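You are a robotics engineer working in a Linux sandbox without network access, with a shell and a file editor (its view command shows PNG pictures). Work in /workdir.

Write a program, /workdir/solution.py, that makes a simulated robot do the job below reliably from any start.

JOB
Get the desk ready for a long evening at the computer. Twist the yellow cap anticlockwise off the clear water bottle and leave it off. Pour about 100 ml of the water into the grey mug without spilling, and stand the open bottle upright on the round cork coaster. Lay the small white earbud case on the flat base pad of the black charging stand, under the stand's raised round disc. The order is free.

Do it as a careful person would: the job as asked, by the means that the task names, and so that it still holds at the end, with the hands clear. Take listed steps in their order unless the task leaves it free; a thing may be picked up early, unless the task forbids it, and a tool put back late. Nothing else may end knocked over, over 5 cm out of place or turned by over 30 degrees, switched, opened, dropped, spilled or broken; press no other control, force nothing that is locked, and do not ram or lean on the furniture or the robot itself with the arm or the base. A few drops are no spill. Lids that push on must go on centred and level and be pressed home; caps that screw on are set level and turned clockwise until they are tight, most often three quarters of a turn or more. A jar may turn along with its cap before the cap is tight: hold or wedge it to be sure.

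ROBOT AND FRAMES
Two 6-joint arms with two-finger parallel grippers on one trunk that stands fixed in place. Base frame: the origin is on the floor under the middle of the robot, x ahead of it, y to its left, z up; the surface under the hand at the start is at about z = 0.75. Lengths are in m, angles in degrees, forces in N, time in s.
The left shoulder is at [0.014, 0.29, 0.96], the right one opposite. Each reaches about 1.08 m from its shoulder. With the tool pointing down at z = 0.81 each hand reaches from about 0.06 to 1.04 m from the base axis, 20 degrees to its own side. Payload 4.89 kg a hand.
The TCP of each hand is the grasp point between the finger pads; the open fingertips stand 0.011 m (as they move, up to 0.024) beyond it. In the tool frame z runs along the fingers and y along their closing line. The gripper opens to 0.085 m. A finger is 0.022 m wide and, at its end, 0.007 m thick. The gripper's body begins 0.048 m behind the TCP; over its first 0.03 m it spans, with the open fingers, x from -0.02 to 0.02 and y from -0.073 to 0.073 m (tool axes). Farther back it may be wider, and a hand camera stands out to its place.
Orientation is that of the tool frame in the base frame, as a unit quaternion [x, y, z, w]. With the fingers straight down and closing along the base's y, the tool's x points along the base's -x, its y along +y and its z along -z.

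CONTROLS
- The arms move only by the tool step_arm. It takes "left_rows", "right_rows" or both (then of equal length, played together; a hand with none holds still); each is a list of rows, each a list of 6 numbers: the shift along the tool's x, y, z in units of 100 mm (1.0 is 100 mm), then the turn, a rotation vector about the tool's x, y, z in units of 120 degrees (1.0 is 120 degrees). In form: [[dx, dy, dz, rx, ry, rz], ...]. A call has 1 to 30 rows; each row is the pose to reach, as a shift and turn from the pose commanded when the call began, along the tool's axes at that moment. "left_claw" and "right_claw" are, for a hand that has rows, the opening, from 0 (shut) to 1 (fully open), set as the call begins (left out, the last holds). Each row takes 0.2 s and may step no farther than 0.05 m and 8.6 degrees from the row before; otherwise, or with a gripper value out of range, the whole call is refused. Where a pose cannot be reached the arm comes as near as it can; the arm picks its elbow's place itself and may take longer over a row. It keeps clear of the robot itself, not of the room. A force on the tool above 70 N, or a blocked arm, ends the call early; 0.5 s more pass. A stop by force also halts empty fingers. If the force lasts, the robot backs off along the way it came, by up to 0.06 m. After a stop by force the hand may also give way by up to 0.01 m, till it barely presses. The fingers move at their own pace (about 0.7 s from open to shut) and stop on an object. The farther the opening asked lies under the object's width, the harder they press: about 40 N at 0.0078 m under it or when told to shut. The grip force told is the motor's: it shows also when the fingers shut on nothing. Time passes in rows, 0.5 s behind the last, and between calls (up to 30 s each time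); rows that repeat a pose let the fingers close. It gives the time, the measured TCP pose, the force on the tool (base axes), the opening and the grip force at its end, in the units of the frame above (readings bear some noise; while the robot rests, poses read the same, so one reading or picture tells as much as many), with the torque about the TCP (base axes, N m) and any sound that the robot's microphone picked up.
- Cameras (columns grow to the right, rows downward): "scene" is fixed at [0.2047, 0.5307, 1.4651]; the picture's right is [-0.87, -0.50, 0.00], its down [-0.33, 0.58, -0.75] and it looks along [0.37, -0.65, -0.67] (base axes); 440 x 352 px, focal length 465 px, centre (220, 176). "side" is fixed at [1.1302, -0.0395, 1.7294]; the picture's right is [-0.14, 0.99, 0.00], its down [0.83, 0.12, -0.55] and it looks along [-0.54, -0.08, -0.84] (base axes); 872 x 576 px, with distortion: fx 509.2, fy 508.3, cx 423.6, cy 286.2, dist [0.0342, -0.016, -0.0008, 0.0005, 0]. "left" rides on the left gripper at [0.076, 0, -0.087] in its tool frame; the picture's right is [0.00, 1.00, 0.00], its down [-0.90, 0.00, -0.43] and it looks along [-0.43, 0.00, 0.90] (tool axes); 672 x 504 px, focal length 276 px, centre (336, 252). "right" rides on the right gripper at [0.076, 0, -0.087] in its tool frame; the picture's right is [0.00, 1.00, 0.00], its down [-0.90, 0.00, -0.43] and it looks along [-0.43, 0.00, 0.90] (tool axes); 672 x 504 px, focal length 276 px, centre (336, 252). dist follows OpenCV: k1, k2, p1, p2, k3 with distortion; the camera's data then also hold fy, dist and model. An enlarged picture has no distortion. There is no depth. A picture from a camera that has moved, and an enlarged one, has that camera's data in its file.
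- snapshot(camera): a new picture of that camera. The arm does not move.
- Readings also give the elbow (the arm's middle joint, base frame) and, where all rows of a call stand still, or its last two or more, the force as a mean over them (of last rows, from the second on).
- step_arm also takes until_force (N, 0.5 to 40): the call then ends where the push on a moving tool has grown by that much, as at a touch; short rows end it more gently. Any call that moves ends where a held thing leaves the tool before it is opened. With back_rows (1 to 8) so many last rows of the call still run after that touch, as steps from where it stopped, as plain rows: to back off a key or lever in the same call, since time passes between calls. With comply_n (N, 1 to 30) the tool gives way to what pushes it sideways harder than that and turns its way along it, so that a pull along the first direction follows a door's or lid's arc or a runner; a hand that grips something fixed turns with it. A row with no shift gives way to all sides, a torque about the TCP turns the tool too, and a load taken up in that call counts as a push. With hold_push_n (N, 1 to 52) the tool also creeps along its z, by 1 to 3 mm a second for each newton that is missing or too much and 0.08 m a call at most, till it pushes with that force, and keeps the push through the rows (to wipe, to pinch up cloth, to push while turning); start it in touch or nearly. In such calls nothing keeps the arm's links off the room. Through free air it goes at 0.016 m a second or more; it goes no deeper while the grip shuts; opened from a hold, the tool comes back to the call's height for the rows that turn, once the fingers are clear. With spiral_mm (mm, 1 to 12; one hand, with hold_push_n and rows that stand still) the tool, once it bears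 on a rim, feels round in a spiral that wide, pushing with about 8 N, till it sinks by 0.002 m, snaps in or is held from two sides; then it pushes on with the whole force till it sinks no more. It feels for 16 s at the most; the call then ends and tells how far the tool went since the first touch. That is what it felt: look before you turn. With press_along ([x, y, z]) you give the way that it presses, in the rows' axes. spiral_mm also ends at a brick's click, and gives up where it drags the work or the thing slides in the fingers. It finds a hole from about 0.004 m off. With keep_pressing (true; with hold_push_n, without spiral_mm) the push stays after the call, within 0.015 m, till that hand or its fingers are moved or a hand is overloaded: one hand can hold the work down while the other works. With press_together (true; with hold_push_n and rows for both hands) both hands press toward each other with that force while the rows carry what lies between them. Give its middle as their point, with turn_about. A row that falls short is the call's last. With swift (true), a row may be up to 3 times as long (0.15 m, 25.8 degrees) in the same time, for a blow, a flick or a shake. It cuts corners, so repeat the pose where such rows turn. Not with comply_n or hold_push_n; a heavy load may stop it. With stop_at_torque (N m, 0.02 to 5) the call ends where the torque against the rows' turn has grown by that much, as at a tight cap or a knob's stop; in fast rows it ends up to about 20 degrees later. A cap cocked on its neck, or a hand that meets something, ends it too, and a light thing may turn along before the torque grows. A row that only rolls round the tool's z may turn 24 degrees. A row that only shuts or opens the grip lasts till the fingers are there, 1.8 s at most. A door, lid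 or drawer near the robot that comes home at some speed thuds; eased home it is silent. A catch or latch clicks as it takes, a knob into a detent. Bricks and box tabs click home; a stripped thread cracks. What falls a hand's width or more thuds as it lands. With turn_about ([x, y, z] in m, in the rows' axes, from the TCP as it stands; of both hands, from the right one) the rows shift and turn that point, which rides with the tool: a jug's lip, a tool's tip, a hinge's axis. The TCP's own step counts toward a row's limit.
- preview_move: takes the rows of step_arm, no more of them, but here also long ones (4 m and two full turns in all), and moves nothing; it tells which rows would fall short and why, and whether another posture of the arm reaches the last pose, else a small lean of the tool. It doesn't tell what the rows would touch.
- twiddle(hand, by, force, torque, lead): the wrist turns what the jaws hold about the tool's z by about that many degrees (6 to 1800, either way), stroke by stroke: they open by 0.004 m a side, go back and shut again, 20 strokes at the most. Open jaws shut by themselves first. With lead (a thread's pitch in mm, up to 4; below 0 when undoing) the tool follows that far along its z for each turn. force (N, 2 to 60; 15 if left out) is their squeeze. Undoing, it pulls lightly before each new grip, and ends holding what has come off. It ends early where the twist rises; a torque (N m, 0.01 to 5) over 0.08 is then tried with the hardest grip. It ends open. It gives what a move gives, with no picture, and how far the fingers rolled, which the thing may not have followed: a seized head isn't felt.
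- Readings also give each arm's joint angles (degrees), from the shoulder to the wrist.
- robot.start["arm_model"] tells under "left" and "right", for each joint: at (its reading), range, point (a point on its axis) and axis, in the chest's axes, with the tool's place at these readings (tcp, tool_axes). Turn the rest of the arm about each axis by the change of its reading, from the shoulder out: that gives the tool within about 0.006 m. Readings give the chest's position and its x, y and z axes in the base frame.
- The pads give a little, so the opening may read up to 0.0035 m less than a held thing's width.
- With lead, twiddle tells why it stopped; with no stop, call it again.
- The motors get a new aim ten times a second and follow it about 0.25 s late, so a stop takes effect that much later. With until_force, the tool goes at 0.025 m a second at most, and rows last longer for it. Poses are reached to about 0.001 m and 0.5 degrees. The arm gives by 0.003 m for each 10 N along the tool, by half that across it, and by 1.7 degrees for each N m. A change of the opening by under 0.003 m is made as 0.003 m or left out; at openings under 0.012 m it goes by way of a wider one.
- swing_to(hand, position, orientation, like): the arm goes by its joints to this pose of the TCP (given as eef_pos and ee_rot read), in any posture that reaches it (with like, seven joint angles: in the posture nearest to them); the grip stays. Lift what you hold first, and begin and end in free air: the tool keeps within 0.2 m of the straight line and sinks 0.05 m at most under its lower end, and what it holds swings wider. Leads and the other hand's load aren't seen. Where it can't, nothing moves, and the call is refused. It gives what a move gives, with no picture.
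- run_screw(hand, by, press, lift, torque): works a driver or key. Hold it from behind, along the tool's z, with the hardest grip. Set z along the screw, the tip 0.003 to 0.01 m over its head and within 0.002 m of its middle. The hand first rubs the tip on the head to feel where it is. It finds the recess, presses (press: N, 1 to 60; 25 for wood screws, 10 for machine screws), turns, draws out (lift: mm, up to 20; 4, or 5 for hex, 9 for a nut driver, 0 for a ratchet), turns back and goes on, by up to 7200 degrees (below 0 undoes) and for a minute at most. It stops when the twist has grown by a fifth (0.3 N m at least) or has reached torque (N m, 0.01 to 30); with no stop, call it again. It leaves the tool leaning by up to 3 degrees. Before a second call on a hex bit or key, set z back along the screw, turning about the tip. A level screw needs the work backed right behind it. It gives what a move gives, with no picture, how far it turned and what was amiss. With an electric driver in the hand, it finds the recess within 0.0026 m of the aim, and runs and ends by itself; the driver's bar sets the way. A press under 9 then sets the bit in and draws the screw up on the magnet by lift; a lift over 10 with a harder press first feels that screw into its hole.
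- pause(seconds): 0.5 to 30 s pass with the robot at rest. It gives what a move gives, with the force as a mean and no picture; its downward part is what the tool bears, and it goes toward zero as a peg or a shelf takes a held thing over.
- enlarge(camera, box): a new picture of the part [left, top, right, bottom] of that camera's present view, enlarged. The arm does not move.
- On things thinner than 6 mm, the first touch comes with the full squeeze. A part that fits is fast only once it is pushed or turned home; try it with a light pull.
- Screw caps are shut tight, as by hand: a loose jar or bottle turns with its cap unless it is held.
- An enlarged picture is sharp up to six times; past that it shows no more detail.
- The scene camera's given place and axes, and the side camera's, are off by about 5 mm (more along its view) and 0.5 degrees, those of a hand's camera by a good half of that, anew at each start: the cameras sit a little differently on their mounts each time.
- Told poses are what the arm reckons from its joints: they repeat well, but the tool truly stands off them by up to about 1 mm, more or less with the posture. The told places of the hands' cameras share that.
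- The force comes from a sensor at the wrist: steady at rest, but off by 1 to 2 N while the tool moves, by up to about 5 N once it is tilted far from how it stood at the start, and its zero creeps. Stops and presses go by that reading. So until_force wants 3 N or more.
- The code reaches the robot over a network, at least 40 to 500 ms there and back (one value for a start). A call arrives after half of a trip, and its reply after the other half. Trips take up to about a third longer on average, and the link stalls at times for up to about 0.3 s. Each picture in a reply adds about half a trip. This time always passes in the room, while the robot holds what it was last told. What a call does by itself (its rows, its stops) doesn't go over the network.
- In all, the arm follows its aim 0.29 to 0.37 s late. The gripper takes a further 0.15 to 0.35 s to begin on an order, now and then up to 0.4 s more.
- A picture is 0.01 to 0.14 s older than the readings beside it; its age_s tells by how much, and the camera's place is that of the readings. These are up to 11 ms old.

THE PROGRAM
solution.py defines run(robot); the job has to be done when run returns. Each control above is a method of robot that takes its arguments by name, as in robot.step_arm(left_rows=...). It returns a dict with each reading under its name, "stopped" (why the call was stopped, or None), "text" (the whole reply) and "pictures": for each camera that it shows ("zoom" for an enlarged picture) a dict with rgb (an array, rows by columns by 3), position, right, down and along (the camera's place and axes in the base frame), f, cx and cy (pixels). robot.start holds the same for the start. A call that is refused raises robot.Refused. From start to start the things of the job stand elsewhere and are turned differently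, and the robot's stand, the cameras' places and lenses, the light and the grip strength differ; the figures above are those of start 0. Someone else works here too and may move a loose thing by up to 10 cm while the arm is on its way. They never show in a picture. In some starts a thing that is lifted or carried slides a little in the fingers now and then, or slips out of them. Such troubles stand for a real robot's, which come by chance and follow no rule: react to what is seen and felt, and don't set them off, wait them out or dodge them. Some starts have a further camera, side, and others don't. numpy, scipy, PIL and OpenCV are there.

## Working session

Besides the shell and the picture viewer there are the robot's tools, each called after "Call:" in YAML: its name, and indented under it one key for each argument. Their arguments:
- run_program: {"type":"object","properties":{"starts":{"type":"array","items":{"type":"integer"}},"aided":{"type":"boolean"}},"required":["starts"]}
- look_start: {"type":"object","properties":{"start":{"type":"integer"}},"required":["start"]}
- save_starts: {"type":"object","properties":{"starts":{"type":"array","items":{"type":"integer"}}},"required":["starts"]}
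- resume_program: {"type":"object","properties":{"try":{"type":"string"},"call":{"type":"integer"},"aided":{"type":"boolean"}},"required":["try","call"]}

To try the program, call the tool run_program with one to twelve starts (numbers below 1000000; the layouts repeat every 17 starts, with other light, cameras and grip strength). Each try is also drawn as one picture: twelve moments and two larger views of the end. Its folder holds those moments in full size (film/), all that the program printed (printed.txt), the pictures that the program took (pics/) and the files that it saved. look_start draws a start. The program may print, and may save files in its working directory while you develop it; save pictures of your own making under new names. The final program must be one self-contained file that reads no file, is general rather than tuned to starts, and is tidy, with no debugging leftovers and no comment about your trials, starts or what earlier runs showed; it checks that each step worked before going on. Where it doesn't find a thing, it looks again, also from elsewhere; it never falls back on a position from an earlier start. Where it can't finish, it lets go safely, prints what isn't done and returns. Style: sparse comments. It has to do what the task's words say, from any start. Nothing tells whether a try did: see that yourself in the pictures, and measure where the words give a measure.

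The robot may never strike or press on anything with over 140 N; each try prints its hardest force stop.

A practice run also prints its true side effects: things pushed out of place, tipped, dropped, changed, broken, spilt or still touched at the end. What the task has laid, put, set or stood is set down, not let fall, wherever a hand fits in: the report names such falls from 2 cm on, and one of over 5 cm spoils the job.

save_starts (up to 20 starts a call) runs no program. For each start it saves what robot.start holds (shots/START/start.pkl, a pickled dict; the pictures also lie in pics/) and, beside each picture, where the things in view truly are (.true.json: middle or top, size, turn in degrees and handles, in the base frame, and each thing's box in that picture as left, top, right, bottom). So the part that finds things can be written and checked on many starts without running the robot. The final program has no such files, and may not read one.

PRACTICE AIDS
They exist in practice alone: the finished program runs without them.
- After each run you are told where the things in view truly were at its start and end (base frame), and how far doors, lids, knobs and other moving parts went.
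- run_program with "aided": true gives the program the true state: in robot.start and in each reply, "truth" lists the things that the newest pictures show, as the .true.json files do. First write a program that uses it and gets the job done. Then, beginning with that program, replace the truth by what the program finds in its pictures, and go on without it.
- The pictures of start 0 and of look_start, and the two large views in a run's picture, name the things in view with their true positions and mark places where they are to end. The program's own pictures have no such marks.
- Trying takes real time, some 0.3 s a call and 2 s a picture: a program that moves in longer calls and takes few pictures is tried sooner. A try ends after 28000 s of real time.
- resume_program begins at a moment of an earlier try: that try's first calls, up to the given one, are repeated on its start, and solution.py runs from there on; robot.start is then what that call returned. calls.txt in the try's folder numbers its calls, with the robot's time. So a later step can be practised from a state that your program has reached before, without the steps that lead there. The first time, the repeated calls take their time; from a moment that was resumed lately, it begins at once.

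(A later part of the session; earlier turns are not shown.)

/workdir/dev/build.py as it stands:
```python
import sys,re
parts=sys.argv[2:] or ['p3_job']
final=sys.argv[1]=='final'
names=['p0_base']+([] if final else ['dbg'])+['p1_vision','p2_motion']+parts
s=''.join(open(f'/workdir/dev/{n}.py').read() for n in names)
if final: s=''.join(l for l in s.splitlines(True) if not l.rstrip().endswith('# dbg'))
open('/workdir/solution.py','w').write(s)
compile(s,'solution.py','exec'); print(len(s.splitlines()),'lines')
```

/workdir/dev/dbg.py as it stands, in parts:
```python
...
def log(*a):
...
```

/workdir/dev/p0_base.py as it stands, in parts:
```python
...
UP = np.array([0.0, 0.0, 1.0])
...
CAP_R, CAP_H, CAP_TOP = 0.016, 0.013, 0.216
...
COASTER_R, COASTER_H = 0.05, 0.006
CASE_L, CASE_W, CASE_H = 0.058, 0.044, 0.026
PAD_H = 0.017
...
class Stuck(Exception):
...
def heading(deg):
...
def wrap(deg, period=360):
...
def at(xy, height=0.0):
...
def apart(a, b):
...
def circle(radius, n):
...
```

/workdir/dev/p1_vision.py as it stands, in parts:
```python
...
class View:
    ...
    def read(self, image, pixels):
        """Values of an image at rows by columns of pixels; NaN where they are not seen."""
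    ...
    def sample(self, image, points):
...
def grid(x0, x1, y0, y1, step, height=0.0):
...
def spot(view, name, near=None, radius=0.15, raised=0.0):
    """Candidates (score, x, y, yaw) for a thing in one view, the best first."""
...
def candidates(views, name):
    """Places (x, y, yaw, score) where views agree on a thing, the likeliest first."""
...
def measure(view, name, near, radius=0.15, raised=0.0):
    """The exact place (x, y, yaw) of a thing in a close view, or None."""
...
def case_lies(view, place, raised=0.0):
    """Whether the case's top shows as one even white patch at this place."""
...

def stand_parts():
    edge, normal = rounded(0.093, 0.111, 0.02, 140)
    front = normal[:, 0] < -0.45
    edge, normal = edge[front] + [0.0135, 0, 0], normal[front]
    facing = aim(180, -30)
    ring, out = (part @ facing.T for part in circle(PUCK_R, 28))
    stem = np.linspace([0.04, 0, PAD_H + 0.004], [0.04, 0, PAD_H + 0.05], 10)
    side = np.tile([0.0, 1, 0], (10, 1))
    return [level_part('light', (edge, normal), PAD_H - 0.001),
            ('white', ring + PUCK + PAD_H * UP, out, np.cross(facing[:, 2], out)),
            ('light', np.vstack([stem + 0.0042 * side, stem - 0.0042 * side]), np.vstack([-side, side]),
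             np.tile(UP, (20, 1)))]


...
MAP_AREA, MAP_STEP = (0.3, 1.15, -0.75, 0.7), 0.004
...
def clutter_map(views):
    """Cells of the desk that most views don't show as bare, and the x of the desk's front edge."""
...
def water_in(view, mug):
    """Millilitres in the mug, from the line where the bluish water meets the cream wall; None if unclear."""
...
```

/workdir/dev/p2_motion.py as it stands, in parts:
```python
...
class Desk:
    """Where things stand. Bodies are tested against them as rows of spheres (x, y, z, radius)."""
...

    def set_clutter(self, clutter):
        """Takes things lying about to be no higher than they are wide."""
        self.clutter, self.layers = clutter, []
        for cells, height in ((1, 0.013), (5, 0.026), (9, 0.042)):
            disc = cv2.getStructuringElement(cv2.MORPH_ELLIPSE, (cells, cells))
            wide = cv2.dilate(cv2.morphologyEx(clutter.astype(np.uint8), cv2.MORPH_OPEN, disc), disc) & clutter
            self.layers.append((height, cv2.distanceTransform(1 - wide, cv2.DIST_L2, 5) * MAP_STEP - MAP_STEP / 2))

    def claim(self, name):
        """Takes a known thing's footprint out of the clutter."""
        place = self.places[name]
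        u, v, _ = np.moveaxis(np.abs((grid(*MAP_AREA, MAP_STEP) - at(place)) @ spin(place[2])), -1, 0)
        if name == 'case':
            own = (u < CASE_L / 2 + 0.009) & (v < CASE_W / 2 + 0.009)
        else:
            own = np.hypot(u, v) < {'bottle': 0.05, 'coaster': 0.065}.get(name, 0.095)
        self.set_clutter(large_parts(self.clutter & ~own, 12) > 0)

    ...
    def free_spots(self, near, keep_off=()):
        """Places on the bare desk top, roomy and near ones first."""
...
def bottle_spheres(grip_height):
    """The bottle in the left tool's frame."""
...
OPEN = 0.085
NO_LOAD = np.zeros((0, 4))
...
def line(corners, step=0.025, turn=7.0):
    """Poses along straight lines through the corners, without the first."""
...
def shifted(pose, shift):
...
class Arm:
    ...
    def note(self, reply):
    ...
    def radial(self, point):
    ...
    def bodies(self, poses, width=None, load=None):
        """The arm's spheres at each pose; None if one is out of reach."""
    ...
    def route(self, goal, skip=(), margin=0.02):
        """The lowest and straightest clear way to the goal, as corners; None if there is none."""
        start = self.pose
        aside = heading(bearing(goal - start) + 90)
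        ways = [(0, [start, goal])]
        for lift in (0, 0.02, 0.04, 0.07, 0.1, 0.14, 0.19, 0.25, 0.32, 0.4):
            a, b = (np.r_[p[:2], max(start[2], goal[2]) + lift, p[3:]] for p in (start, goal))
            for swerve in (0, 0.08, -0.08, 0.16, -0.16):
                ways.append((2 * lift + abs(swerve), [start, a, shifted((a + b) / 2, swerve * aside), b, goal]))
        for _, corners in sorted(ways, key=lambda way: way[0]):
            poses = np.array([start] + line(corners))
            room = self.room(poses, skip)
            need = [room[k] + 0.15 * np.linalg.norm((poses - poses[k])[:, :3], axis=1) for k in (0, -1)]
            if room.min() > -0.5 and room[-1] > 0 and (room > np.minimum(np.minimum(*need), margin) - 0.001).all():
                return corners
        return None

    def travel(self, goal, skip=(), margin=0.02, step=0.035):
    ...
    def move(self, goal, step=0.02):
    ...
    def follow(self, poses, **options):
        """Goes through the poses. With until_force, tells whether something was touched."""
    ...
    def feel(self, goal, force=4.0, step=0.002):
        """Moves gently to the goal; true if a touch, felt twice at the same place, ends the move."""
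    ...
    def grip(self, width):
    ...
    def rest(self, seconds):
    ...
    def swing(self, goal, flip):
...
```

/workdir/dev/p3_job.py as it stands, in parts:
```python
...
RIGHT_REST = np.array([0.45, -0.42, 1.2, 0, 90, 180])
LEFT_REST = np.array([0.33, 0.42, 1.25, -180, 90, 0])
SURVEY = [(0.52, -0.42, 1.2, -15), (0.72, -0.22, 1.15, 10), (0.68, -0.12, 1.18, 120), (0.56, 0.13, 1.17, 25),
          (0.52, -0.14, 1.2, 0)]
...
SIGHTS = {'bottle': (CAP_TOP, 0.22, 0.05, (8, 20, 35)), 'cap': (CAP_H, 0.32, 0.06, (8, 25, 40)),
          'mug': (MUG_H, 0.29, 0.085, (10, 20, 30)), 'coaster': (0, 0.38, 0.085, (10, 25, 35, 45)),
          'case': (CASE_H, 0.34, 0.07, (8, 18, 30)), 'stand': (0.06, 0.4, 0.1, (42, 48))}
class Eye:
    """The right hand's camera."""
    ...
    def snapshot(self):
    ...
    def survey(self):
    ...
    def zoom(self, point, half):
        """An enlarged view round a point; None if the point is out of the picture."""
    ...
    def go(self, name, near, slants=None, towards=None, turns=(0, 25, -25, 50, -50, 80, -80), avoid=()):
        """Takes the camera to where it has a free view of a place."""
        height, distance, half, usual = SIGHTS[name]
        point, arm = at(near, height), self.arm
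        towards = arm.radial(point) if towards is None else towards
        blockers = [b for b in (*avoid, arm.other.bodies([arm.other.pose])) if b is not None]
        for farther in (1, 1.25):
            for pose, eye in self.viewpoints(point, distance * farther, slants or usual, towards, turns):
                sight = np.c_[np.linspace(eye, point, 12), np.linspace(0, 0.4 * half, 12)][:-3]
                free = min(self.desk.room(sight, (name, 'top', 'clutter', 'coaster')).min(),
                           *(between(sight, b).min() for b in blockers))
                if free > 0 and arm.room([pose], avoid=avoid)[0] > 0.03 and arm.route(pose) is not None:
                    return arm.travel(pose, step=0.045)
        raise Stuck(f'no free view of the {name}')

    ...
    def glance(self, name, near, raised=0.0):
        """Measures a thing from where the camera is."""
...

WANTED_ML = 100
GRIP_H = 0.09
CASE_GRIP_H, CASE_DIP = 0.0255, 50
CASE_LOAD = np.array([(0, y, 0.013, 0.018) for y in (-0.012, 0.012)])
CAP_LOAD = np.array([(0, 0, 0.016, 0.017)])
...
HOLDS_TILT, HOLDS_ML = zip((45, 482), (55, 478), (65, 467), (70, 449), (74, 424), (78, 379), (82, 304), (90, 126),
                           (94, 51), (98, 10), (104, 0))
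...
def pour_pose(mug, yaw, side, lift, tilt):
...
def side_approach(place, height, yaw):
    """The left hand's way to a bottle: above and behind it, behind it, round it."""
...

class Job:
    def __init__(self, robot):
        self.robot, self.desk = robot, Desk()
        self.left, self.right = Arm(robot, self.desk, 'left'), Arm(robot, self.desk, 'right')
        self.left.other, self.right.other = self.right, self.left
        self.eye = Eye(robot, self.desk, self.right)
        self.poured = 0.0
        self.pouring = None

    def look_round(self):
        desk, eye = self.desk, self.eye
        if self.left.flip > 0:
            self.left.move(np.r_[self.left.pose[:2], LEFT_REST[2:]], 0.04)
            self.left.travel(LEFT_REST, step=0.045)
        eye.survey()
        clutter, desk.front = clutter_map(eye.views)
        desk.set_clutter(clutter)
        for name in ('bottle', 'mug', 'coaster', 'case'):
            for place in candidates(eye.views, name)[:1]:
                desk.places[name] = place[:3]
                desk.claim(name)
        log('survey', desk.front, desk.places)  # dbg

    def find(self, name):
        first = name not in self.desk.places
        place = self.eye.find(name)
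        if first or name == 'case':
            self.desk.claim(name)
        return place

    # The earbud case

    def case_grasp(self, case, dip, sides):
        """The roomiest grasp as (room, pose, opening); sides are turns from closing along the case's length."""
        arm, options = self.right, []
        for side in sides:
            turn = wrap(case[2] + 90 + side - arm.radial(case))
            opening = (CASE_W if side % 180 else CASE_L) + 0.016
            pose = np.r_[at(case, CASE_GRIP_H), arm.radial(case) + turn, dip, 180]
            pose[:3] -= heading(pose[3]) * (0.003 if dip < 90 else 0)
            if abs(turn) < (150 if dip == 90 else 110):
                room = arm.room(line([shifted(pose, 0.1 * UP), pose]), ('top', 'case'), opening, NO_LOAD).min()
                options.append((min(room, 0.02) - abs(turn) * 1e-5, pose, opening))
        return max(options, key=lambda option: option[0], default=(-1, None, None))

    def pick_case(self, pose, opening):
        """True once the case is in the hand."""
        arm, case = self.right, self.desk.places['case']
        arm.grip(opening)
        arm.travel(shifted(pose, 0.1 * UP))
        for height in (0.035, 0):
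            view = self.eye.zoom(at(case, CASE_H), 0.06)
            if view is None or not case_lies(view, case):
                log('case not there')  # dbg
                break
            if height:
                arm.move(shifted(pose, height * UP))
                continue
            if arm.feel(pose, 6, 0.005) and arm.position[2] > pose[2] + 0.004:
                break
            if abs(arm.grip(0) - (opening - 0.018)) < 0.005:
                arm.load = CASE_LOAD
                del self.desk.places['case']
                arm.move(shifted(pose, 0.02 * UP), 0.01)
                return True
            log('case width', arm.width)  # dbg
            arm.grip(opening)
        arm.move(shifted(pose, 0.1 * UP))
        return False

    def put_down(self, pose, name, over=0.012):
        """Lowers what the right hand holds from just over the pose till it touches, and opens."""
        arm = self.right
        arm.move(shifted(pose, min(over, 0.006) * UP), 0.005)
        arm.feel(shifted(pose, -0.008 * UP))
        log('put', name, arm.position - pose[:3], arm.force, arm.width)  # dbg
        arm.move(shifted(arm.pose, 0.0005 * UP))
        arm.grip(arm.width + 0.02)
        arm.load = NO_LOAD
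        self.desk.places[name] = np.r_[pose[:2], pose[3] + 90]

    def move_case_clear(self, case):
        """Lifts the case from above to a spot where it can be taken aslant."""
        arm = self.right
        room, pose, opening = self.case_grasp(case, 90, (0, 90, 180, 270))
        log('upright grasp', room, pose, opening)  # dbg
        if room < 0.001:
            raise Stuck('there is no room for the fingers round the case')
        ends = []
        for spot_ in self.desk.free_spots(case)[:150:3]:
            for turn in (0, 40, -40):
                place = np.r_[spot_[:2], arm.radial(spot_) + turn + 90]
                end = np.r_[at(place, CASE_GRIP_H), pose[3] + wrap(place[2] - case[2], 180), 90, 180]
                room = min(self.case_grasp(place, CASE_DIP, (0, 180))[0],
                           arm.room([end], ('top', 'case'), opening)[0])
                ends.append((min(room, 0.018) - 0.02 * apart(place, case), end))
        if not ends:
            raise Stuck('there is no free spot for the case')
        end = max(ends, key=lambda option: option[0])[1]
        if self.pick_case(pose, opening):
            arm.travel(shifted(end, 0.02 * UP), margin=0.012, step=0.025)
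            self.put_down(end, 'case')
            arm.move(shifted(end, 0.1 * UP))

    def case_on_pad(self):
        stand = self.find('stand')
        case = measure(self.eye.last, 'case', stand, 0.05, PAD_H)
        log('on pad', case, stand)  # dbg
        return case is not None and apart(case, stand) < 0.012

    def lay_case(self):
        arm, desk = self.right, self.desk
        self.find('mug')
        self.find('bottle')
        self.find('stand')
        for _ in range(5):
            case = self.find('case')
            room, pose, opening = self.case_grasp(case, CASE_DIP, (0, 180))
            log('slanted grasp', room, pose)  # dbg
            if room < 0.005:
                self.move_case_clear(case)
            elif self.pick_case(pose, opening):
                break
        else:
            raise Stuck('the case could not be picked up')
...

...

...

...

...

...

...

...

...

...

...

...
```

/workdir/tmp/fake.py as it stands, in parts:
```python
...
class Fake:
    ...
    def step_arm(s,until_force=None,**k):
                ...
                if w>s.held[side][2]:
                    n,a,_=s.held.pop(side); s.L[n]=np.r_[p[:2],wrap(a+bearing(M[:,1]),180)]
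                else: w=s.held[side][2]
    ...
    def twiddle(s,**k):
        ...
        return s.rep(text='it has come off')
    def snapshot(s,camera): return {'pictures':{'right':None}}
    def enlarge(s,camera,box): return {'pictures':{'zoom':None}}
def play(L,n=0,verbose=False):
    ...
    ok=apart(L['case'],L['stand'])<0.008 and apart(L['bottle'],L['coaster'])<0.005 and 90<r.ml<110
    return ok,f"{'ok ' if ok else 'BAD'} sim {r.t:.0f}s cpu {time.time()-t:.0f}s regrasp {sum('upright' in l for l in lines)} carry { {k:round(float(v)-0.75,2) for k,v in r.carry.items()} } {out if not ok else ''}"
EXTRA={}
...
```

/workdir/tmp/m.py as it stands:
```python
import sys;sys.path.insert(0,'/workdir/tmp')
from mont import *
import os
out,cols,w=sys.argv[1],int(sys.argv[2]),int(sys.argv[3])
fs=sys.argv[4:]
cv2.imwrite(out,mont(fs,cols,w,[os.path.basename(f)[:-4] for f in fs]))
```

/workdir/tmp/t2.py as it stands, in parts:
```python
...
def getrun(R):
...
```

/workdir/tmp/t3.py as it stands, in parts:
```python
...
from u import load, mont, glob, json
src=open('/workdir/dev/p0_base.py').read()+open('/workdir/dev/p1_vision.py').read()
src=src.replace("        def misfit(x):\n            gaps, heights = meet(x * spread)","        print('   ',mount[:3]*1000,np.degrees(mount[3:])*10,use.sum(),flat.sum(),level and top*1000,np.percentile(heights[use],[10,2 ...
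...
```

```bash
cd /workdir/tmp; cat > t8.py <<'E'
from t2 import *
ims=[]
for R in sorted(glob.glob('/workdir/runs/009_*')):
    V,tr,T=getrun(R); c,fr=clutter_map(V)
    D=cv2.distanceTransform(c.astype(np.uint8),cv2.DIST_L2,5)*MAP_STEP
    im=np.dstack([c*120,np.clip(D/0.07*255,0,255),c*120]).astype(np.uint8)
    for n in ('bottle','mug','coaster','case','stand'):
        cv2.circle(im,(int((tr[n][1]-MAP_AREA[2])/MAP_STEP),int((tr[n][0]-MAP_AREA[0])/MAP_STEP)),3,(255,0,0),-1)
    ims.append(im[::-1,::-1]); print(R[-2:],round(fr,3),np.round(tr['coaster'],3).tolist(),np.round(tr['stand'],3).tolist())
cv2.imwrite('a.png',np.vstack([np.hstack(ims[k:k+4]) for k in (0,4,8)])[...,::-1])
E
python3 t8.py; python3 m.py b.png 2 672 ../runs/009_start49/pics/012_right.png ../runs/009_start45/pics/012_right.png ../runs/009_start49/pics/000_left.png ../runs/009_start45/pics/000_left.png
```

```text
34 0.424 [0.504, 0.116, 0.0] [0.947, -0.074, 11.0]
35 0.476 [0.611, 0.133, 0.0] [0.997, -0.074, 11.0]
36 0.472 [0.549, 0.378, 0.0] [0.997, 0.026, 11.0]
37 0.424 [0.494, 0.166, 0.0] [0.947, -0.024, 11.0]
39 0.42 [0.521, 0.285, 0.0] [0.947, -0.074, 11.0]
41 0.424 [0.593, 0.262, 0.0] [0.947, -0.024, 11.0]
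43 0.424 [0.508, 0.133, 0.0] [0.947, -0.074, 11.0]
44 0.472 [0.536, 0.055, 0.0] [0.997, -0.074, 11.0]
45 0.424 [0.493, 0.411, 0.0] [0.947, 0.026, 11.0]
46 0.472 [0.573, 0.302, 0.0] [0.997, -0.024, 11.0]
49 0.472 [0.642, 0.304, 0.0] [0.997, -0.074, 11.0]
50 0.472 [0.543, 0.131, 0.0] [0.997, -0.074, 11.0]
```

View /workdir/tmp/a.png

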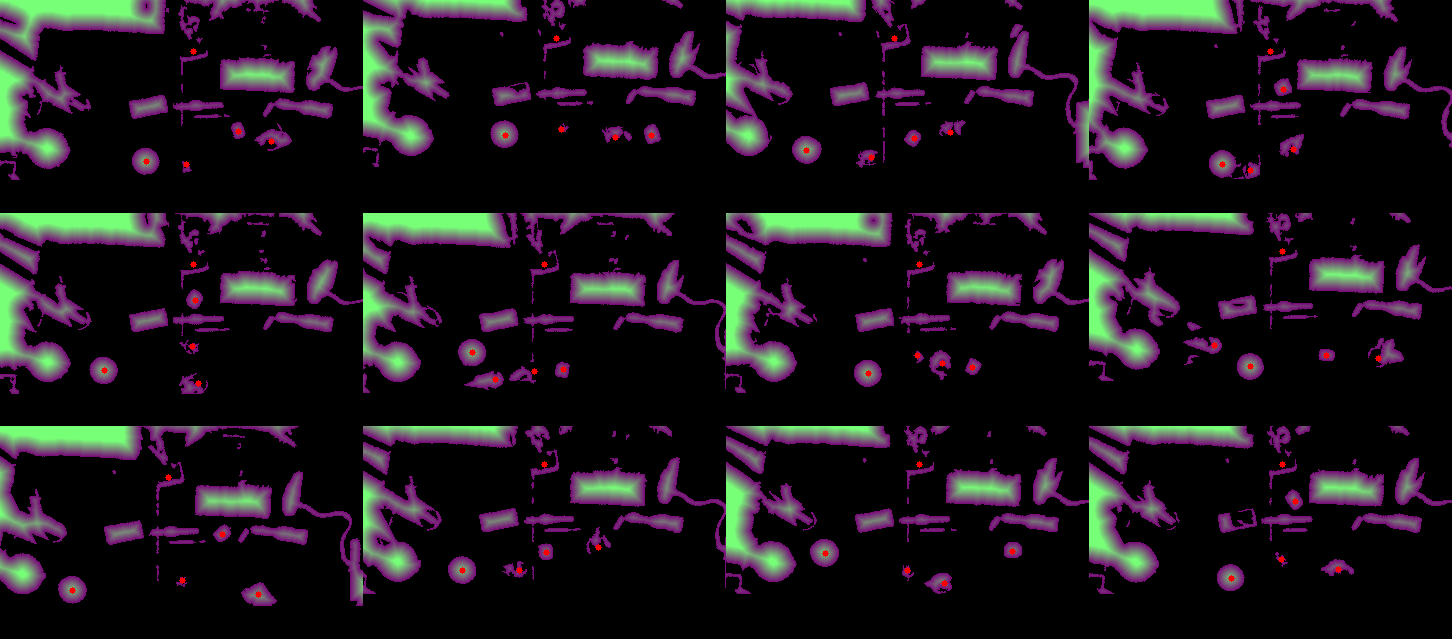

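View /workdir/tmp/b.png

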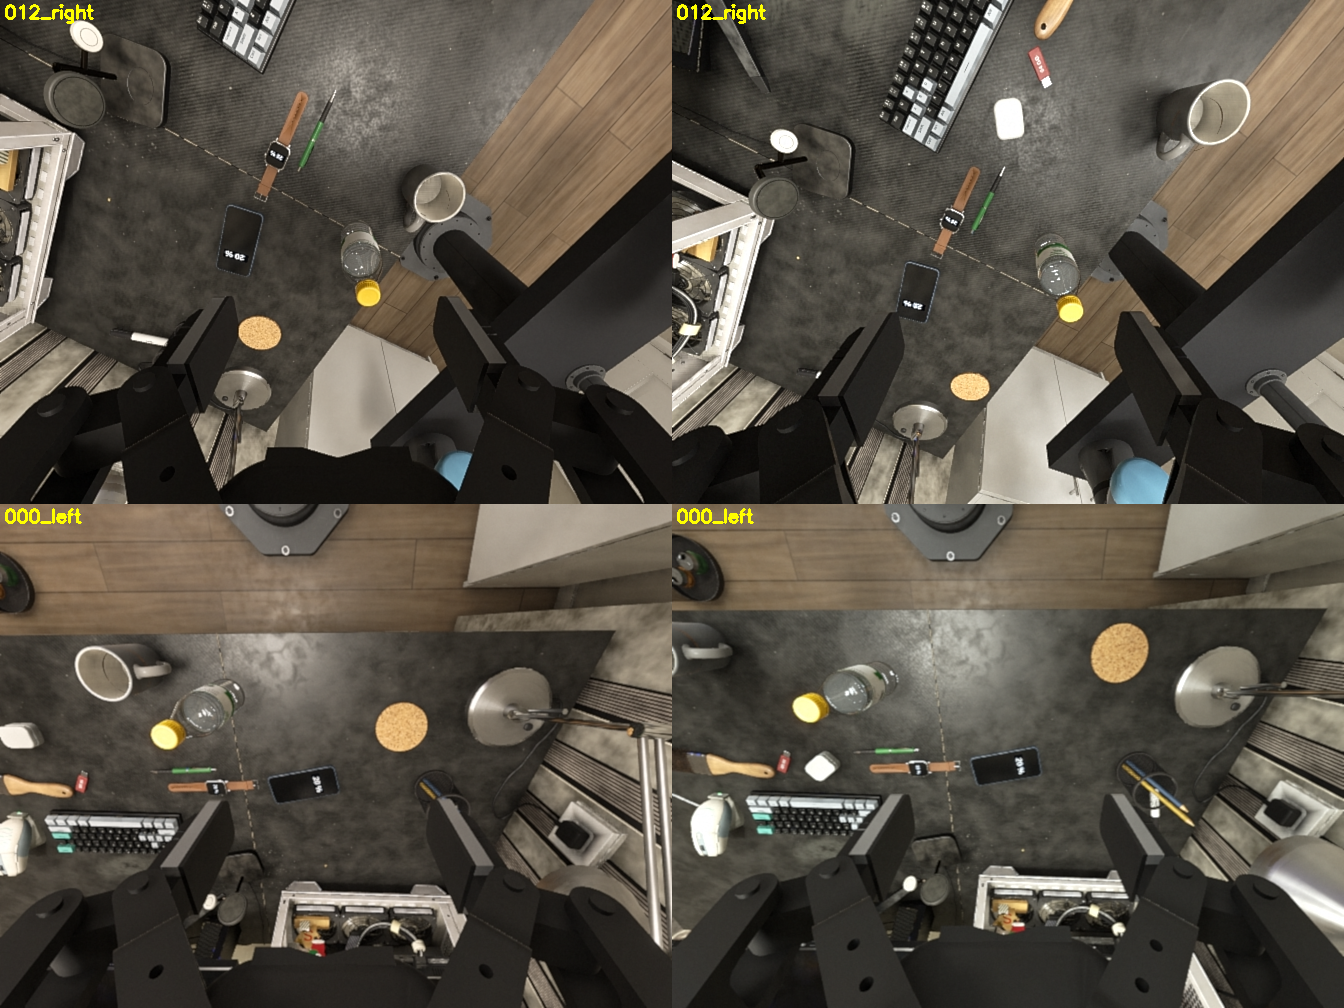

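```bash
cd /workdir/tmp; cat > t8.py <<'E'
from t2 import *
for R in sorted(glob.glob('/workdir/runs/009_*')):
    V,tr,T=getrun(R); c,fr=clutter_map(V)
    D=cv2.distanceTransform(c.astype(np.uint8),cv2.DIST_L2,5)*MAP_STEP
    g=grid(*MAP_AREA,MAP_STEP)-at(tr['stand'])
    kb=(abs(g[...,0]+0.1)<0.1)&(abs(g[...,1]+0.3)<0.3); lamp=np.hypot(g[...,0]+0.39,g[...,1]-0.575)<0.04
    mid=(g[...,0]<-0.2)&(abs(g[...,1])<0.45)
    print(R[-2:],round(D[kb].max(),3),round(D[lamp].max(),3),round(D[mid].max(),3))
E
python3 t8.py
```

```text
34 0.068 0.079 0.053
35 0.069 0.079 0.054
36 0.068 0.078 0.053
37 0.065 0.079 0.053
39 0.068 0.078 0.054
41 0.066 0.078 0.053
43 0.066 0.078 0.053
44 0.069 0.078 0.052
45 0.066 0.078 0.054
46 0.07 0.079 0.054
49 0.069 0.079 0.055
50 0.069 0.079 0.053
```

```bash
cd /workdir; cp -r dev dev_bak1; python3 - <<'E'
import re
p='dev/p2_motion.py'; s=open(p).read()
old=s[s.index('    def set_clutter'):s.index('    def claim')]
new='''    def set_clutter(self, clutter):
        """Takes things lying about to be no higher than they are wide, but for the lamp's broad foot on the left."""
        def wide(cells, grown):
            small, large = (cv2.getStructuringElement(cv2.MORPH_ELLIPSE, (n, n)) for n in (cells, grown))
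            return cv2.dilate(cv2.erode(clutter.astype(np.uint8), small), large) & clutter

        left = grid(*MAP_AREA, MAP_STEP)[..., 1] > 0.2
        layers = ((0.013, wide(1, 1)), (0.026, wide(5, 13)), (0.042, wide(9, 25)), (0.42, wide(31, 11) & left))
        self.clutter = clutter
        self.layers = [(height, cv2.distanceTransform(1 - cells, cv2.DIST_L2, 5) * MAP_STEP - MAP_STEP / 2)
                       for height, cells in layers]

'''
s=s.replace(old,new)
s=s.replace('''        start = self.pose
        aside =''','''        start = self.pose
        if self.room([goal], skip)[0] <= 0:
            return None
        aside =''').replace('room.min() > -0.5 and room[-1] > 0 and (room','room.min() > -0.5 and (room')
open(p,'w').write(s)

p='dev/p3_job.py'; s=open(p).read()
s=s.replace('''LEFT_REST = np.array([0.33, 0.42, 1.25, -180, 90, 0])
''','''# Before and after the left wrist is turned over.
LEFT_REST = {1: np.array([0.33, 0.42, 1.25, -180, 90, 0]), -1: np.array([0.38, 0.25, 1.27, -80, 0, 0])}
''')
s=s.replace("'coaster': (0, 0.38, 0.085, (10, 25, 35, 45))","'coaster': (0, 0.38, 0.085, (10, 25, 35, 45, 52))")
s=s.replace("for farther in (1, 1.25):","for farther in (1, 1.25, 1.55):")
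s=s[:s.index('class Job:')]+'''class Job:
    def __init__(self, robot):
        self.robot, self.desk = robot, Desk()
        self.left, self.right = Arm(robot, self.desk, 'left'), Arm(robot, self.desk, 'right')
        self.left.other, self.right.other = self.right, self.left
        self.eye = Eye(robot, self.desk, self.right)
        self.troubles = (Stuck, robot.Refused)
        self.poured = 0.0
        self.pouring = None

    def look_round(self):
        desk, eye, arm = self.desk, self.eye, self.left
        arm.move(np.r_[arm.pose[:2], LEFT_REST[1][2:]], 0.04)
        arm.travel(LEFT_REST[1], step=0.045)
        eye.survey()
        clutter, desk.front = clutter_map(eye.views)
        desk.set_clutter(clutter)
        for name in ('bottle', 'mug', 'coaster', 'case'):
            for place in candidates(eye.views, name)[:1]:
                desk.places[name] = place[:3]
                desk.claim(name)
        log('survey', desk.front, desk.places)  # dbg
        for name in ('stand', 'coaster'):
            with suppress(Stuck):
                self.find(name)

    def find(self, name):
        first = name not in self.desk.places
        place = self.eye.find(name)
        if first or name == 'case':
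            self.desk.claim(name)
        return place

    def rest_right(self):
        self.right.travel(RIGHT_REST, step=0.045)

    def put_down(self, pose, name):
        """Lowers what the right hand holds from just over the pose till it touches, and opens."""
        arm = self.right
        if not arm.feel(shifted(pose, -0.008 * UP)):
            log('no touch')  # dbg
        log('put', name, arm.position - pose[:3], arm.force, arm.width)  # dbg
        arm.move(shifted(arm.pose, 0.0005 * UP))
        arm.grip(arm.width + 0.02)
        arm.load = NO_LOAD
        self.desk.places[name] = np.r_[pose[:2], pose[3] + 90]

    def put_aside(self, name, height, dip):
        """Lays what the right hand holds on a free spot of the desk."""
        arm = self.right
        for place in self.desk.free_spots(arm.position, (('bottle', 0.08), ('mug', 0.1), ('coaster', 0.09),
                                                         ('case', 0.11)))[:120]:
            end = np.r_[at(place, height), arm.radial(place), dip, 180]
            above = shifted(end, 0.015 * UP)
            if arm.room([above], ('top',), arm.width + 0.02)[0] > 0.02 and arm.route(above) is not None:
                arm.travel(above)
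                self.put_down(end, name)
                return arm.move(shifted(end, 0.1 * UP))
        raise Stuck(f'there is no free spot for the {name}')

    # The water

    def best_side(self, place, height):
        """The roomiest way for the left hand to a bottle standing at the place."""
        arm, options = self.left, []
        for yaw in range(-100, 70, 5):
            stages = side_approach(place, height, yaw)
            room = arm.room([stages[0]] + line(stages, 0.045), ('bottle', 'arm'), OPEN, NO_LOAD).min()
            options.append((min(room, 0.03) - 1e-4 * abs(yaw - arm.radial(place) - 10), room, stages))
        _, room, stages = max(options, key=lambda option: option[0])
        log('side', room, stages[-1])  # dbg
        if room < 0.003:
            raise Stuck('the left hand has no room there')
        return stages

    def turn_left_wrist_over(self):
        """With the wrist turned over, a level hand can work close to the desk."""
        arm = self.left
        for height in (1.3, 1.25, 1.34):
            if arm.flip > 0:
                arm.travel(np.array([0.36, 0.06, height, -110, 0, 0]), step=0.045)
                with suppress(self.robot.Refused):
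                    arm.swing(np.array([0.526, 0.06, height, -70, 0, 0]), -1)
        if arm.flip > 0:
            raise Stuck('the left wrist could not be turned over')

    def holds_bottle(self):
        return len(self.left.load) > 0 and abs(self.left.width - BOTTLE_GRIP) < 0.006

    def take_bottle(self):
        arm, eye = self.left, self.eye
        for _ in range(4):
            bottle = self.find('bottle')
            self.rest_right()
            self.turn_left_wrist_over()
            stages = self.best_side(bottle, 0)
            arm.grip(OPEN)
            arm.travel(stages[0])
            eye.go('bottle', bottle, (20, 30, 40), avoid=[arm.bodies([stages[0]] + line(stages, 0.045))])
            for k, stage in enumerate(stages):
                if k and (arm.feel(stage, 5, 0.005) if k == 2 else arm.move(stage)):
                    break
                seen = eye.glance('bottle', bottle)
                if seen is None or apart(seen, bottle) > 0.008:
                    break
            else:
                self.robot.snapshot(camera='left')  # dbg
                if abs(arm.grip(0) - BOTTLE_GRIP) < 0.006:
                    arm.load = bottle_spheres(GRIP_H)
                    self.robot.snapshot(camera='left')  # dbg
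                    return
                arm.grip(OPEN)
            arm.follow(line([arm.pose] + stages[:k][::-1]))
            self.rest_right()
            arm.travel(LEFT_REST[-1])
        raise Stuck('the bottle could not be gripped')

    def twist_cap_off(self, bottle):
        arm = self.right
        pose = np.r_[at(bottle, CAP_TOP + 0.013), arm.radial(bottle) - 60, 90, 180]
        arm.grip(0.052)
        arm.travel(shifted(pose, 0.05 * UP))
        if not arm.feel(pose, 6, 0.005):
            for _ in range(3):
                reply = arm.note(self.robot.twiddle(hand='right', by=-900, force=30, torque=2, lead=-3))
                log(reply['stopped'], reply['text'][-250:], arm.angles, arm.width)  # dbg
                if 'come off' in reply['text']:
                    break
            arm.pose = np.r_[arm.position, arm.angles[0] - arm.angles[6], 90, 180]
            if abs(arm.width - 2 * CAP_R) < 0.004:
                arm.grip(0)
                if not arm.feel(shifted(arm.pose, 0.025 * UP), 10, 0.005):
                    arm.load, self.eye.capped = CAP_LOAD, False
                    return self.put_aside('cap', CAP_H + 0.013, 90)
        arm.grip(0.052)
        arm.move(shifted(arm.pose, 0.05 * UP))

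    def uncap(self):
        for tries_left in (3, 2, 1, 0):
            self.right.grip(OPEN)
            bottle = self.find('bottle')
            self.eye.capped = cap_is_on(self.eye.last, bottle)
            if not self.eye.capped:
                return
            if tries_left:
                self.twist_cap_off(bottle)
        raise Stuck('the cap did not come off')

    def plan_pour(self, mug):
        """Chooses from where to pour, and takes the camera to where it sees into the mug meanwhile."""
        arm, options = self.left, []
        for yaw in range(-110, 40, 6):
            for side in (1, -1):
                for lift in (0, 0.035):
                    poses = [pour_pose(mug, yaw, side, lift, tilt) for tilt in range(0, 105, 8)]
                    room = arm.room(poses, ('arm', 'bottle'))
                    cost = 1e-4 * abs(yaw - arm.radial(mug)) + 0.1 * lift + 0.002 * (side < 0)
                    if room.min() > 0.004:
                        options.append((room.min() + np.minimum(room, 0.03).mean() - cost, yaw, side, lift, poses))
        for score, yaw, side, lift, poses in sorted(options, key=lambda option: -option[0])[:12]:
            with suppress(Stuck):
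                self.eye.go('mug', mug, (28,), yaw + side * 90, avoid=[arm.bodies(poses)])
                log('pour plan', score, yaw, side, lift, self.right.pose)  # dbg
                return yaw, side, lift
        raise Stuck('there is no room to pour')

    def tilt(self, goal, turn):
        arm = self.left
        now = abs(arm.pose[5])
        tilts = np.linspace(now, goal, math.ceil(abs(goal - now) / turn) + 1)[1:]
        arm.follow([pour_pose(*self.pouring, tilt) for tilt in tilts])

    def read_mug(self, mug):
        """Updates what has been poured; false if the mug or its water isn't seen as expected."""
        seen = self.eye.glance('mug', mug)
        if seen is None or apart(seen, mug) > 0.006:
            return False
        water = water_in(self.eye.last, seen)
        log('water', self.left.pose[5], water, self.left.force)  # dbg
        if water is not None:
            self.poured = water
        return water is not None

    def carry(self, goal):
        if self.desk.places.pop('bottle', None) is not None:
            self.left.move(shifted(self.left.pose, 0.02 * UP), 0.007)
        self.left.travel(goal, margin=0.012, step=0.02)
        self.robot.snapshot(camera='left')  # dbg
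        if not self.holds_bottle():
            raise Stuck('the bottle slipped')

    def pour(self):
        arm = self.left
        for _ in range(3):
            mug = self.find('mug')
            self.pouring = (mug, *self.plan_pour(mug))
            self.carry(pour_pose(*self.pouring, 0))
            tilt = HOLDS_TILT[0]
            while self.read_mug(mug) and self.poured < WANTED_ML - 4 and tilt < HOLDS_TILT[-1]:
                if arm.pose[5]:
                    more = 35 if self.poured < 4 else 0.7 * (WANTED_ML - self.poured)
                    holds = np.interp(tilt, HOLDS_TILT, HOLDS_ML) - more
                    tilt = max(np.interp(holds, HOLDS_ML[::-1], HOLDS_TILT[::-1]), tilt + 0.2)
                self.tilt(tilt, 2 if arm.pose[5] else 4)
                arm.rest(3)
            self.tilt(0, 5)
            if self.read_mug(mug) and self.poured > ENOUGH_ML:
                return
        raise Stuck(f'the mug holds about {self.poured:.0f} ml')

    def stand_bottle(self):
        coaster = self.desk.places['coaster'] if 'coaster' in self.desk.places else self.find('coaster')
        for _ in range(4):
            end = self.best_side(coaster, COASTER_H)[-1]
            with suppress(Stuck):
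                self.rest_right()
            self.carry(shifted(end, 0.015 * UP))
            coaster = self.find('coaster')
            if apart(coaster, end) < 0.006:
                self.rest_right()
                return self.lower_bottle(end)
        raise Stuck('the coaster was not under the bottle')

    def lower_bottle(self, end):
        self.left.feel(shifted(end, -0.012 * UP))
        log('stood', self.left.position - end[:3], self.left.force)  # dbg
        self.release_bottle()

    def release_bottle(self):
        arm = self.left
        arm.grip(OPEN)
        self.robot.snapshot(camera='left')  # dbg
        arm.load = NO_LOAD
        self.desk.places['bottle'] = np.r_[arm.pose[:2], 0]
        behind = shifted(arm.pose, -0.06 * heading(arm.pose[3]))
        arm.move(behind, 0.01)
        arm.move(shifted(behind, 0.18 * UP))
        arm.travel(LEFT_REST[-1])

    def bottle_on_coaster(self):
        bottle, coaster = self.find('bottle'), self.find('coaster')
        log('bottle on coaster', bottle, coaster)  # dbg
        return apart(bottle, coaster) < 0.014

    def serve_water(self):
        for tries_left in (2, 1, 0):
            if not self.holds_bottle():
                if self.poured > ENOUGH_ML and self.bottle_on_coaster():
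                    return
                if not tries_left:
                    raise Stuck('the bottle is not on the coaster')
                self.find('mug')
                self.take_bottle()
            if self.poured <= ENOUGH_ML:
                if 'bottle' in self.desk.places:
                    self.uncap()
                self.pour()
            self.stand_bottle()

    # The earbud case

    def case_grasp(self, case, dip, sides):
        """The roomiest grasp as (room, pose, opening); sides are turns from closing along the case's length."""
        arm, options = self.right, []
        for side in sides:
            turn = wrap(case[2] + 90 + side - arm.radial(case))
            opening = (CASE_W if side % 180 else CASE_L) + 0.016
            pose = np.r_[at(case, CASE_GRIP_H), arm.radial(case) + turn, dip, 180]
            pose[:3] -= heading(pose[3]) * (0.003 if dip < 90 else 0)
            if abs(turn) < (150 if dip == 90 else 110):
                room = arm.room(line([shifted(pose, 0.1 * UP), pose]), ('top', 'case'), opening, NO_LOAD).min()
                options.append((min(room, 0.02) - abs(turn) * 1e-5, pose, opening))
        return max(options, key=lambda option: option[0], default=(-1, None, None))

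    def pick_case(self, pose, opening):
        """True once the case is in the hand."""
        arm, case = self.right, self.desk.places['case']
        arm.grip(opening)
        arm.travel(shifted(pose, 0.1 * UP))
        for height in (0.035, 0):
            view = self.eye.zoom(at(case, CASE_H), 0.06)
            if view is None or not case_lies(view, case):
                log('case not there')  # dbg
                break
            if height:
                arm.move(shifted(pose, height * UP))
                continue
            if arm.feel(pose, 6, 0.005) and arm.position[2] > pose[2] + 0.004:
                break
            if abs(arm.grip(0) - (opening - 0.018)) < 0.005:
                arm.load = CASE_LOAD
                arm.move(shifted(pose, 0.02 * UP), 0.01)
                del self.desk.places['case']
                return True
            log('case width', arm.width)  # dbg
            arm.grip(opening)
        arm.move(shifted(pose, 0.1 * UP))
        return False

    def move_case_clear(self, case):
        """Lifts the case from above to a spot where it can be taken aslant."""
        arm = self.right
        room, pose, opening = self.case_grasp(case, 90, (0, 90, 180, 270))
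        log('upright grasp', room, pose, opening)  # dbg
        if room < 0.001:
            raise Stuck('there is no room for the fingers round the case')
        ends = []
        for spot_ in self.desk.free_spots(case)[:150:3]:
            for turn in (0, 40, -40):
                place = np.r_[spot_[:2], arm.radial(spot_) + turn + 90]
                end = np.r_[at(place, CASE_GRIP_H), pose[3] + wrap(place[2] - case[2], 180), 90, 180]
                room = min(self.case_grasp(place, CASE_DIP, (0, 180))[0],
                           arm.room([end], ('top', 'case'), opening)[0])
                ends.append((min(room, 0.018) - 0.02 * apart(place, case), end))
        if not ends:
            raise Stuck('there is no free spot for the case')
        end = max(ends, key=lambda option: option[0])[1]
        if self.pick_case(pose, opening):
            arm.travel(shifted(end, 0.015 * UP), margin=0.012, step=0.025)
            self.put_down(end, 'case')
            arm.move(shifted(end, 0.1 * UP))

    def case_on_pad(self):
        stand = self.find('stand')
        case = measure(self.eye.last, 'case', stand, 0.05, PAD_H)
        log('on pad', case, stand)  # dbg
        return case is not None and apart(case, stand) < 0.015

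    def way_to_pad(self):
        """The right hand's poses in front of the stand, over the pad and on it."""
        stand = self.desk.places['stand']
        for turn in (0, 10, -10, 20, -20):
            ahead = heading(stand[2] + turn)
            end = np.r_[at(stand, PAD_H + CASE_GRIP_H) - 0.003 * ahead, stand[2] + turn, CASE_DIP, 180]
            way = [shifted(end, 0.012 * UP - 0.09 * ahead), shifted(end, 0.012 * UP), end]
            if self.right.room(way, ('stand', 'case'), OPEN, CASE_LOAD).min() > 0.008:
                return way
        raise Stuck('there is no room in front of the stand')

    def lay_case(self):
        arm = self.right
        self.find('mug')
        if self.case_on_pad():
            return
        before, over, end = self.way_to_pad()
        for _ in range(5):
            case = self.find('case')
            room, pose, opening = self.case_grasp(case, CASE_DIP, (0, 180))
            log('slanted grasp', room, pose)  # dbg
            if room < 0.005:
                self.move_case_clear(case)
            elif self.pick_case(pose, opening):
                break
        else:
            raise Stuck('the case could not be picked up')
        arm.travel(before, margin=0.012, step=0.025)
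        self.eye.snapshot()  # dbg
        try:
            if arm.feel(over, 6, 0.005):
                raise Stuck('something is in the way of the pad')
            self.put_down(end, 'case')
            arm.move(over, 0.006)
        finally:
            arm.move(before, 0.012)
        arm.move(shifted(before, 0.1 * UP - 0.03 * heading(before[3])))
        if not self.case_on_pad():
            raise Stuck('the case is not on the pad')

    # When something goes wrong

    def free_right_hand(self):
        arm = self.right
        if len(arm.load) and arm.width > 0.02:
            self.put_aside(*(('case', CASE_GRIP_H) if arm.load is CASE_LOAD else ('cap', CAP_H + 0.013)), arm.pose[4])
        arm.load = NO_LOAD
        self.rest_right()
        arm.grip(OPEN)

    def steady_left_hand(self):
        if self.left.pose[5]:
            self.tilt(0, 5)
        if len(self.left.load) and not self.holds_bottle():
            self.release_bottle()

    def free_left_hand(self):
        """Stands the bottle, if it is still held, on the nearest free spot."""
        if not self.holds_bottle():
            return
        if 'bottle' in self.desk.places:
            return self.release_bottle()
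        for place in self.desk.free_spots(self.left.position)[:60:3]:
            with suppress(Stuck):
                end = self.best_side(place, 0)[-1]
                self.carry(shifted(end, 0.015 * UP))
                return self.lower_bottle(end)

    def recover(self, *steps):
        for step in steps:
            with suppress(*self.troubles):
                step()

    def attempt(self, step):
        """Tries a step a few times; returns why it failed, or None."""
        reason = None
        for _ in range(4):
            try:
                return step()
            except self.troubles as trouble:
                log('trouble', trouble)  # dbg
                reason = str(trouble)
                self.recover(self.steady_left_hand, self.free_right_hand)
        self.recover(self.free_left_hand)
        return reason


def run(robot):
    job = Job(robot)
    reason = job.attempt(job.look_round)
    if reason:
        print('Nothing is done:', reason)
        return
    water = job.attempt(job.serve_water)
    case = job.attempt(job.lay_case)
    # Once more, as the bottle or the coaster may have been moved meanwhile.
    water = job.attempt(job.serve_water)
    job.recover(job.free_right_hand)
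    if water:
        print('Not done: opening the bottle, pouring and standing it on the coaster;', water)
    if case:
        print('Not done: laying the earbud case on the stand;', case)
    print(f'The mug holds about {job.poured:.0f} ml.')
'''
s=s.replace("WANTED_ML = 100\nGRIP_H = 0.09\n","WANTED_ML, ENOUGH_ML = 100, 90\nGRIP_H, BOTTLE_GRIP = 0.09, 0.061\n")
s=s.replace("    water = job.attempt(job.serve_water)\n    case","    job.attempt(job.serve_water)\n    case")
open(p,'w').write(s)

p='dev/p1_vision.py'; s=open(p).read()
s=s.replace('''def stand_parts():''','''def cap_is_on(view, bottle):
    top = at(bottle, CAP_TOP - 0.002) + [circle(r, 12)[0] for r in (0.002, 0.004, 0.006)]
    log('cap top', np.nanmedian(view.sample('yellow', top)))  # dbg
    return np.nanmedian(view.sample('yellow', top)) > 0.5


def stand_parts():''').replace("\n\n\n\nMAP_AREA","\n\n\nMAP_AREA")
open(p,'w').write(s)

p='dev/p2_motion.py'; s=open(p).read()
open(p,'w').write(s)
E
cat > tmp/extra.py <<'E'
EXTRA['cap_is_on']=lambda L,r: (lambda v,b: 'cap' not in L)
E
python3 dev/build.py dev; cd tmp; sed -i "s/def snapshot(s,camera): return {'pictures':{'right':None}}/def snapshot(s,camera): return {'pictures':{camera:None}}/; s/out if not ok else ''/(out,[l for l in lines if l.startswith('trouble')]) if not ok or any(l.startswith('trouble') for l in lines) else ''/; s/n,a,_=s.held.pop(side); s.L\[n\]/n,a,_=s.held.pop(side); s.L[n]/" fake.py; (python3 fake.py all 0 > o0.txt 2>&1 & python3 fake.py all 1 > o1.txt 2>&1; wait); cat o0.txt o1.txt | cut -c1-400
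```

```text
1327 lines
0 ok  sim 234s cpu 1s regrasp 0 carry {'cap': 0.25, 'bottle': 0.15, 'case': 0.09} (['The mug holds about 99 ml.'], ['trouble no clear way for the left hand'])
2 ok  sim 240s cpu 1s regrasp 0 carry {'cap': 0.25, 'bottle': 0.15, 'case': 0.09} (['The mug holds about 99 ml.'], ['trouble no clear way for the left hand'])
4 ok  sim 240s cpu 1s regrasp 0 carry {'cap': 0.25, 'bottle': 0.15, 'case': 0.09} (['The mug holds about 99 ml.'], ['trouble no clear way for the left hand'])
6 ok  sim 238s cpu 2s regrasp 0 carry {'cap': 0.25, 'bottle': 0.15, 'case': 0.09} (['The mug holds about 99 ml.'], ['trouble no clear way for the left hand'])
8 ok  sim 229s cpu 1s regrasp 0 carry {'cap': 0.25, 'bottle': 0.15, 'case': 0.09} (['The mug holds about 99 ml.'], ['trouble no clear way for the left hand'])
10 ok  sim 234s cpu 1s regrasp 0 carry {'cap': 0.25, 'bottle': 0.15, 'case': 0.09} (['The mug holds about 99 ml.'], ['trouble no clear way for the left hand'])
12 ok  sim 239s cpu 2s regrasp 0 carry {'cap': 0.25, 'bottle': 0.15, 'case': 0.09} (['The mug holds about 99 ml.'], ['trouble no clear way for the left hand'])
14 ok  sim 230s cpu 1s regrasp 0 carry {'cap': 0.25, 'bottle': 0.15, 'case': 0.09} (['The mug holds about 99 ml.'], ['trouble no clear way for the left hand'])
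16 ok  sim 260s cpu 2s regrasp 1 carry {'cap': 0.25, 'bottle': 0.15, 'case': 0.09} (['The mug holds about 99 ml.'], ['trouble no clear way for the left hand'])
1 ok  sim 264s cpu 2s regrasp 1 carry {'cap': 0.25, 'bottle': 0.15, 'case': 0.12} (['The mug holds about 99 ml.'], ['trouble no clear way for the left hand'])
3 BAD sim 231s cpu 1s regrasp 4 carry {'cap': 0.25, 'bottle': 0.15} (['Not done: laying the earbud case on the stand; there is no room for the fingers round the case', 'The mug holds about 99 ml.'], ['trouble no clear way for the left hand', 'trouble there is no room for the fingers round the case', 'trouble there is no room for the fingers round the case', 'trouble there is no room for the finger
5 BAD sim 411s cpu 9s regrasp 1 carry {'cap': 0.25, 'bottle': 0.11, 'case': 0.09} (['Not done: opening the bottle, pouring and standing it on the coaster; no clear way for the left hand', 'The mug holds about 0 ml.'], ['trouble no clear way for the left hand', 'trouble no clear way for the left hand', 'trouble no clear way for the left hand', 'trouble no clear way for the left hand', 'trouble no c
7 ok  sim 223s cpu 1s regrasp 0 carry {'cap': 0.25, 'bottle': 0.15, 'case': 0.09} (['The mug holds about 99 ml.'], ['trouble no clear way for the left hand'])
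9 ok  sim 220s cpu 1s regrasp 0 carry {'cap': 0.25, 'bottle': 0.15, 'case': 0.09} (['The mug holds about 99 ml.'], ['trouble no clear way for the left hand'])
11 ok  sim 380s cpu 2s regrasp 1 carry {'cap': 0.25, 'bottle': 0.15, 'case': 0.09} (['Not done: opening the bottle, pouring and standing it on the coaster; the bottle was not found', 'The mug holds about 99 ml.'], ['trouble no clear way for the left hand', 'trouble the bottle was not found', 'trouble the bottle was not found', 'trouble the bottle was not found', 'trouble the bottle was not found',
13 ok  sim 267s cpu 2s regrasp 1 carry {'cap': 0.25, 'bottle': 0.15, 'case': 0.09} (['The mug holds about 99 ml.'], ['trouble no clear way for the left hand'])
15 ok  sim 239s cpu 1s regrasp 0 carry {'cap': 0.25, 'bottle': 0.22, 'case': 0.09} (['The mug holds about 99 ml.'], ['trouble no clear way for the left hand'])
```

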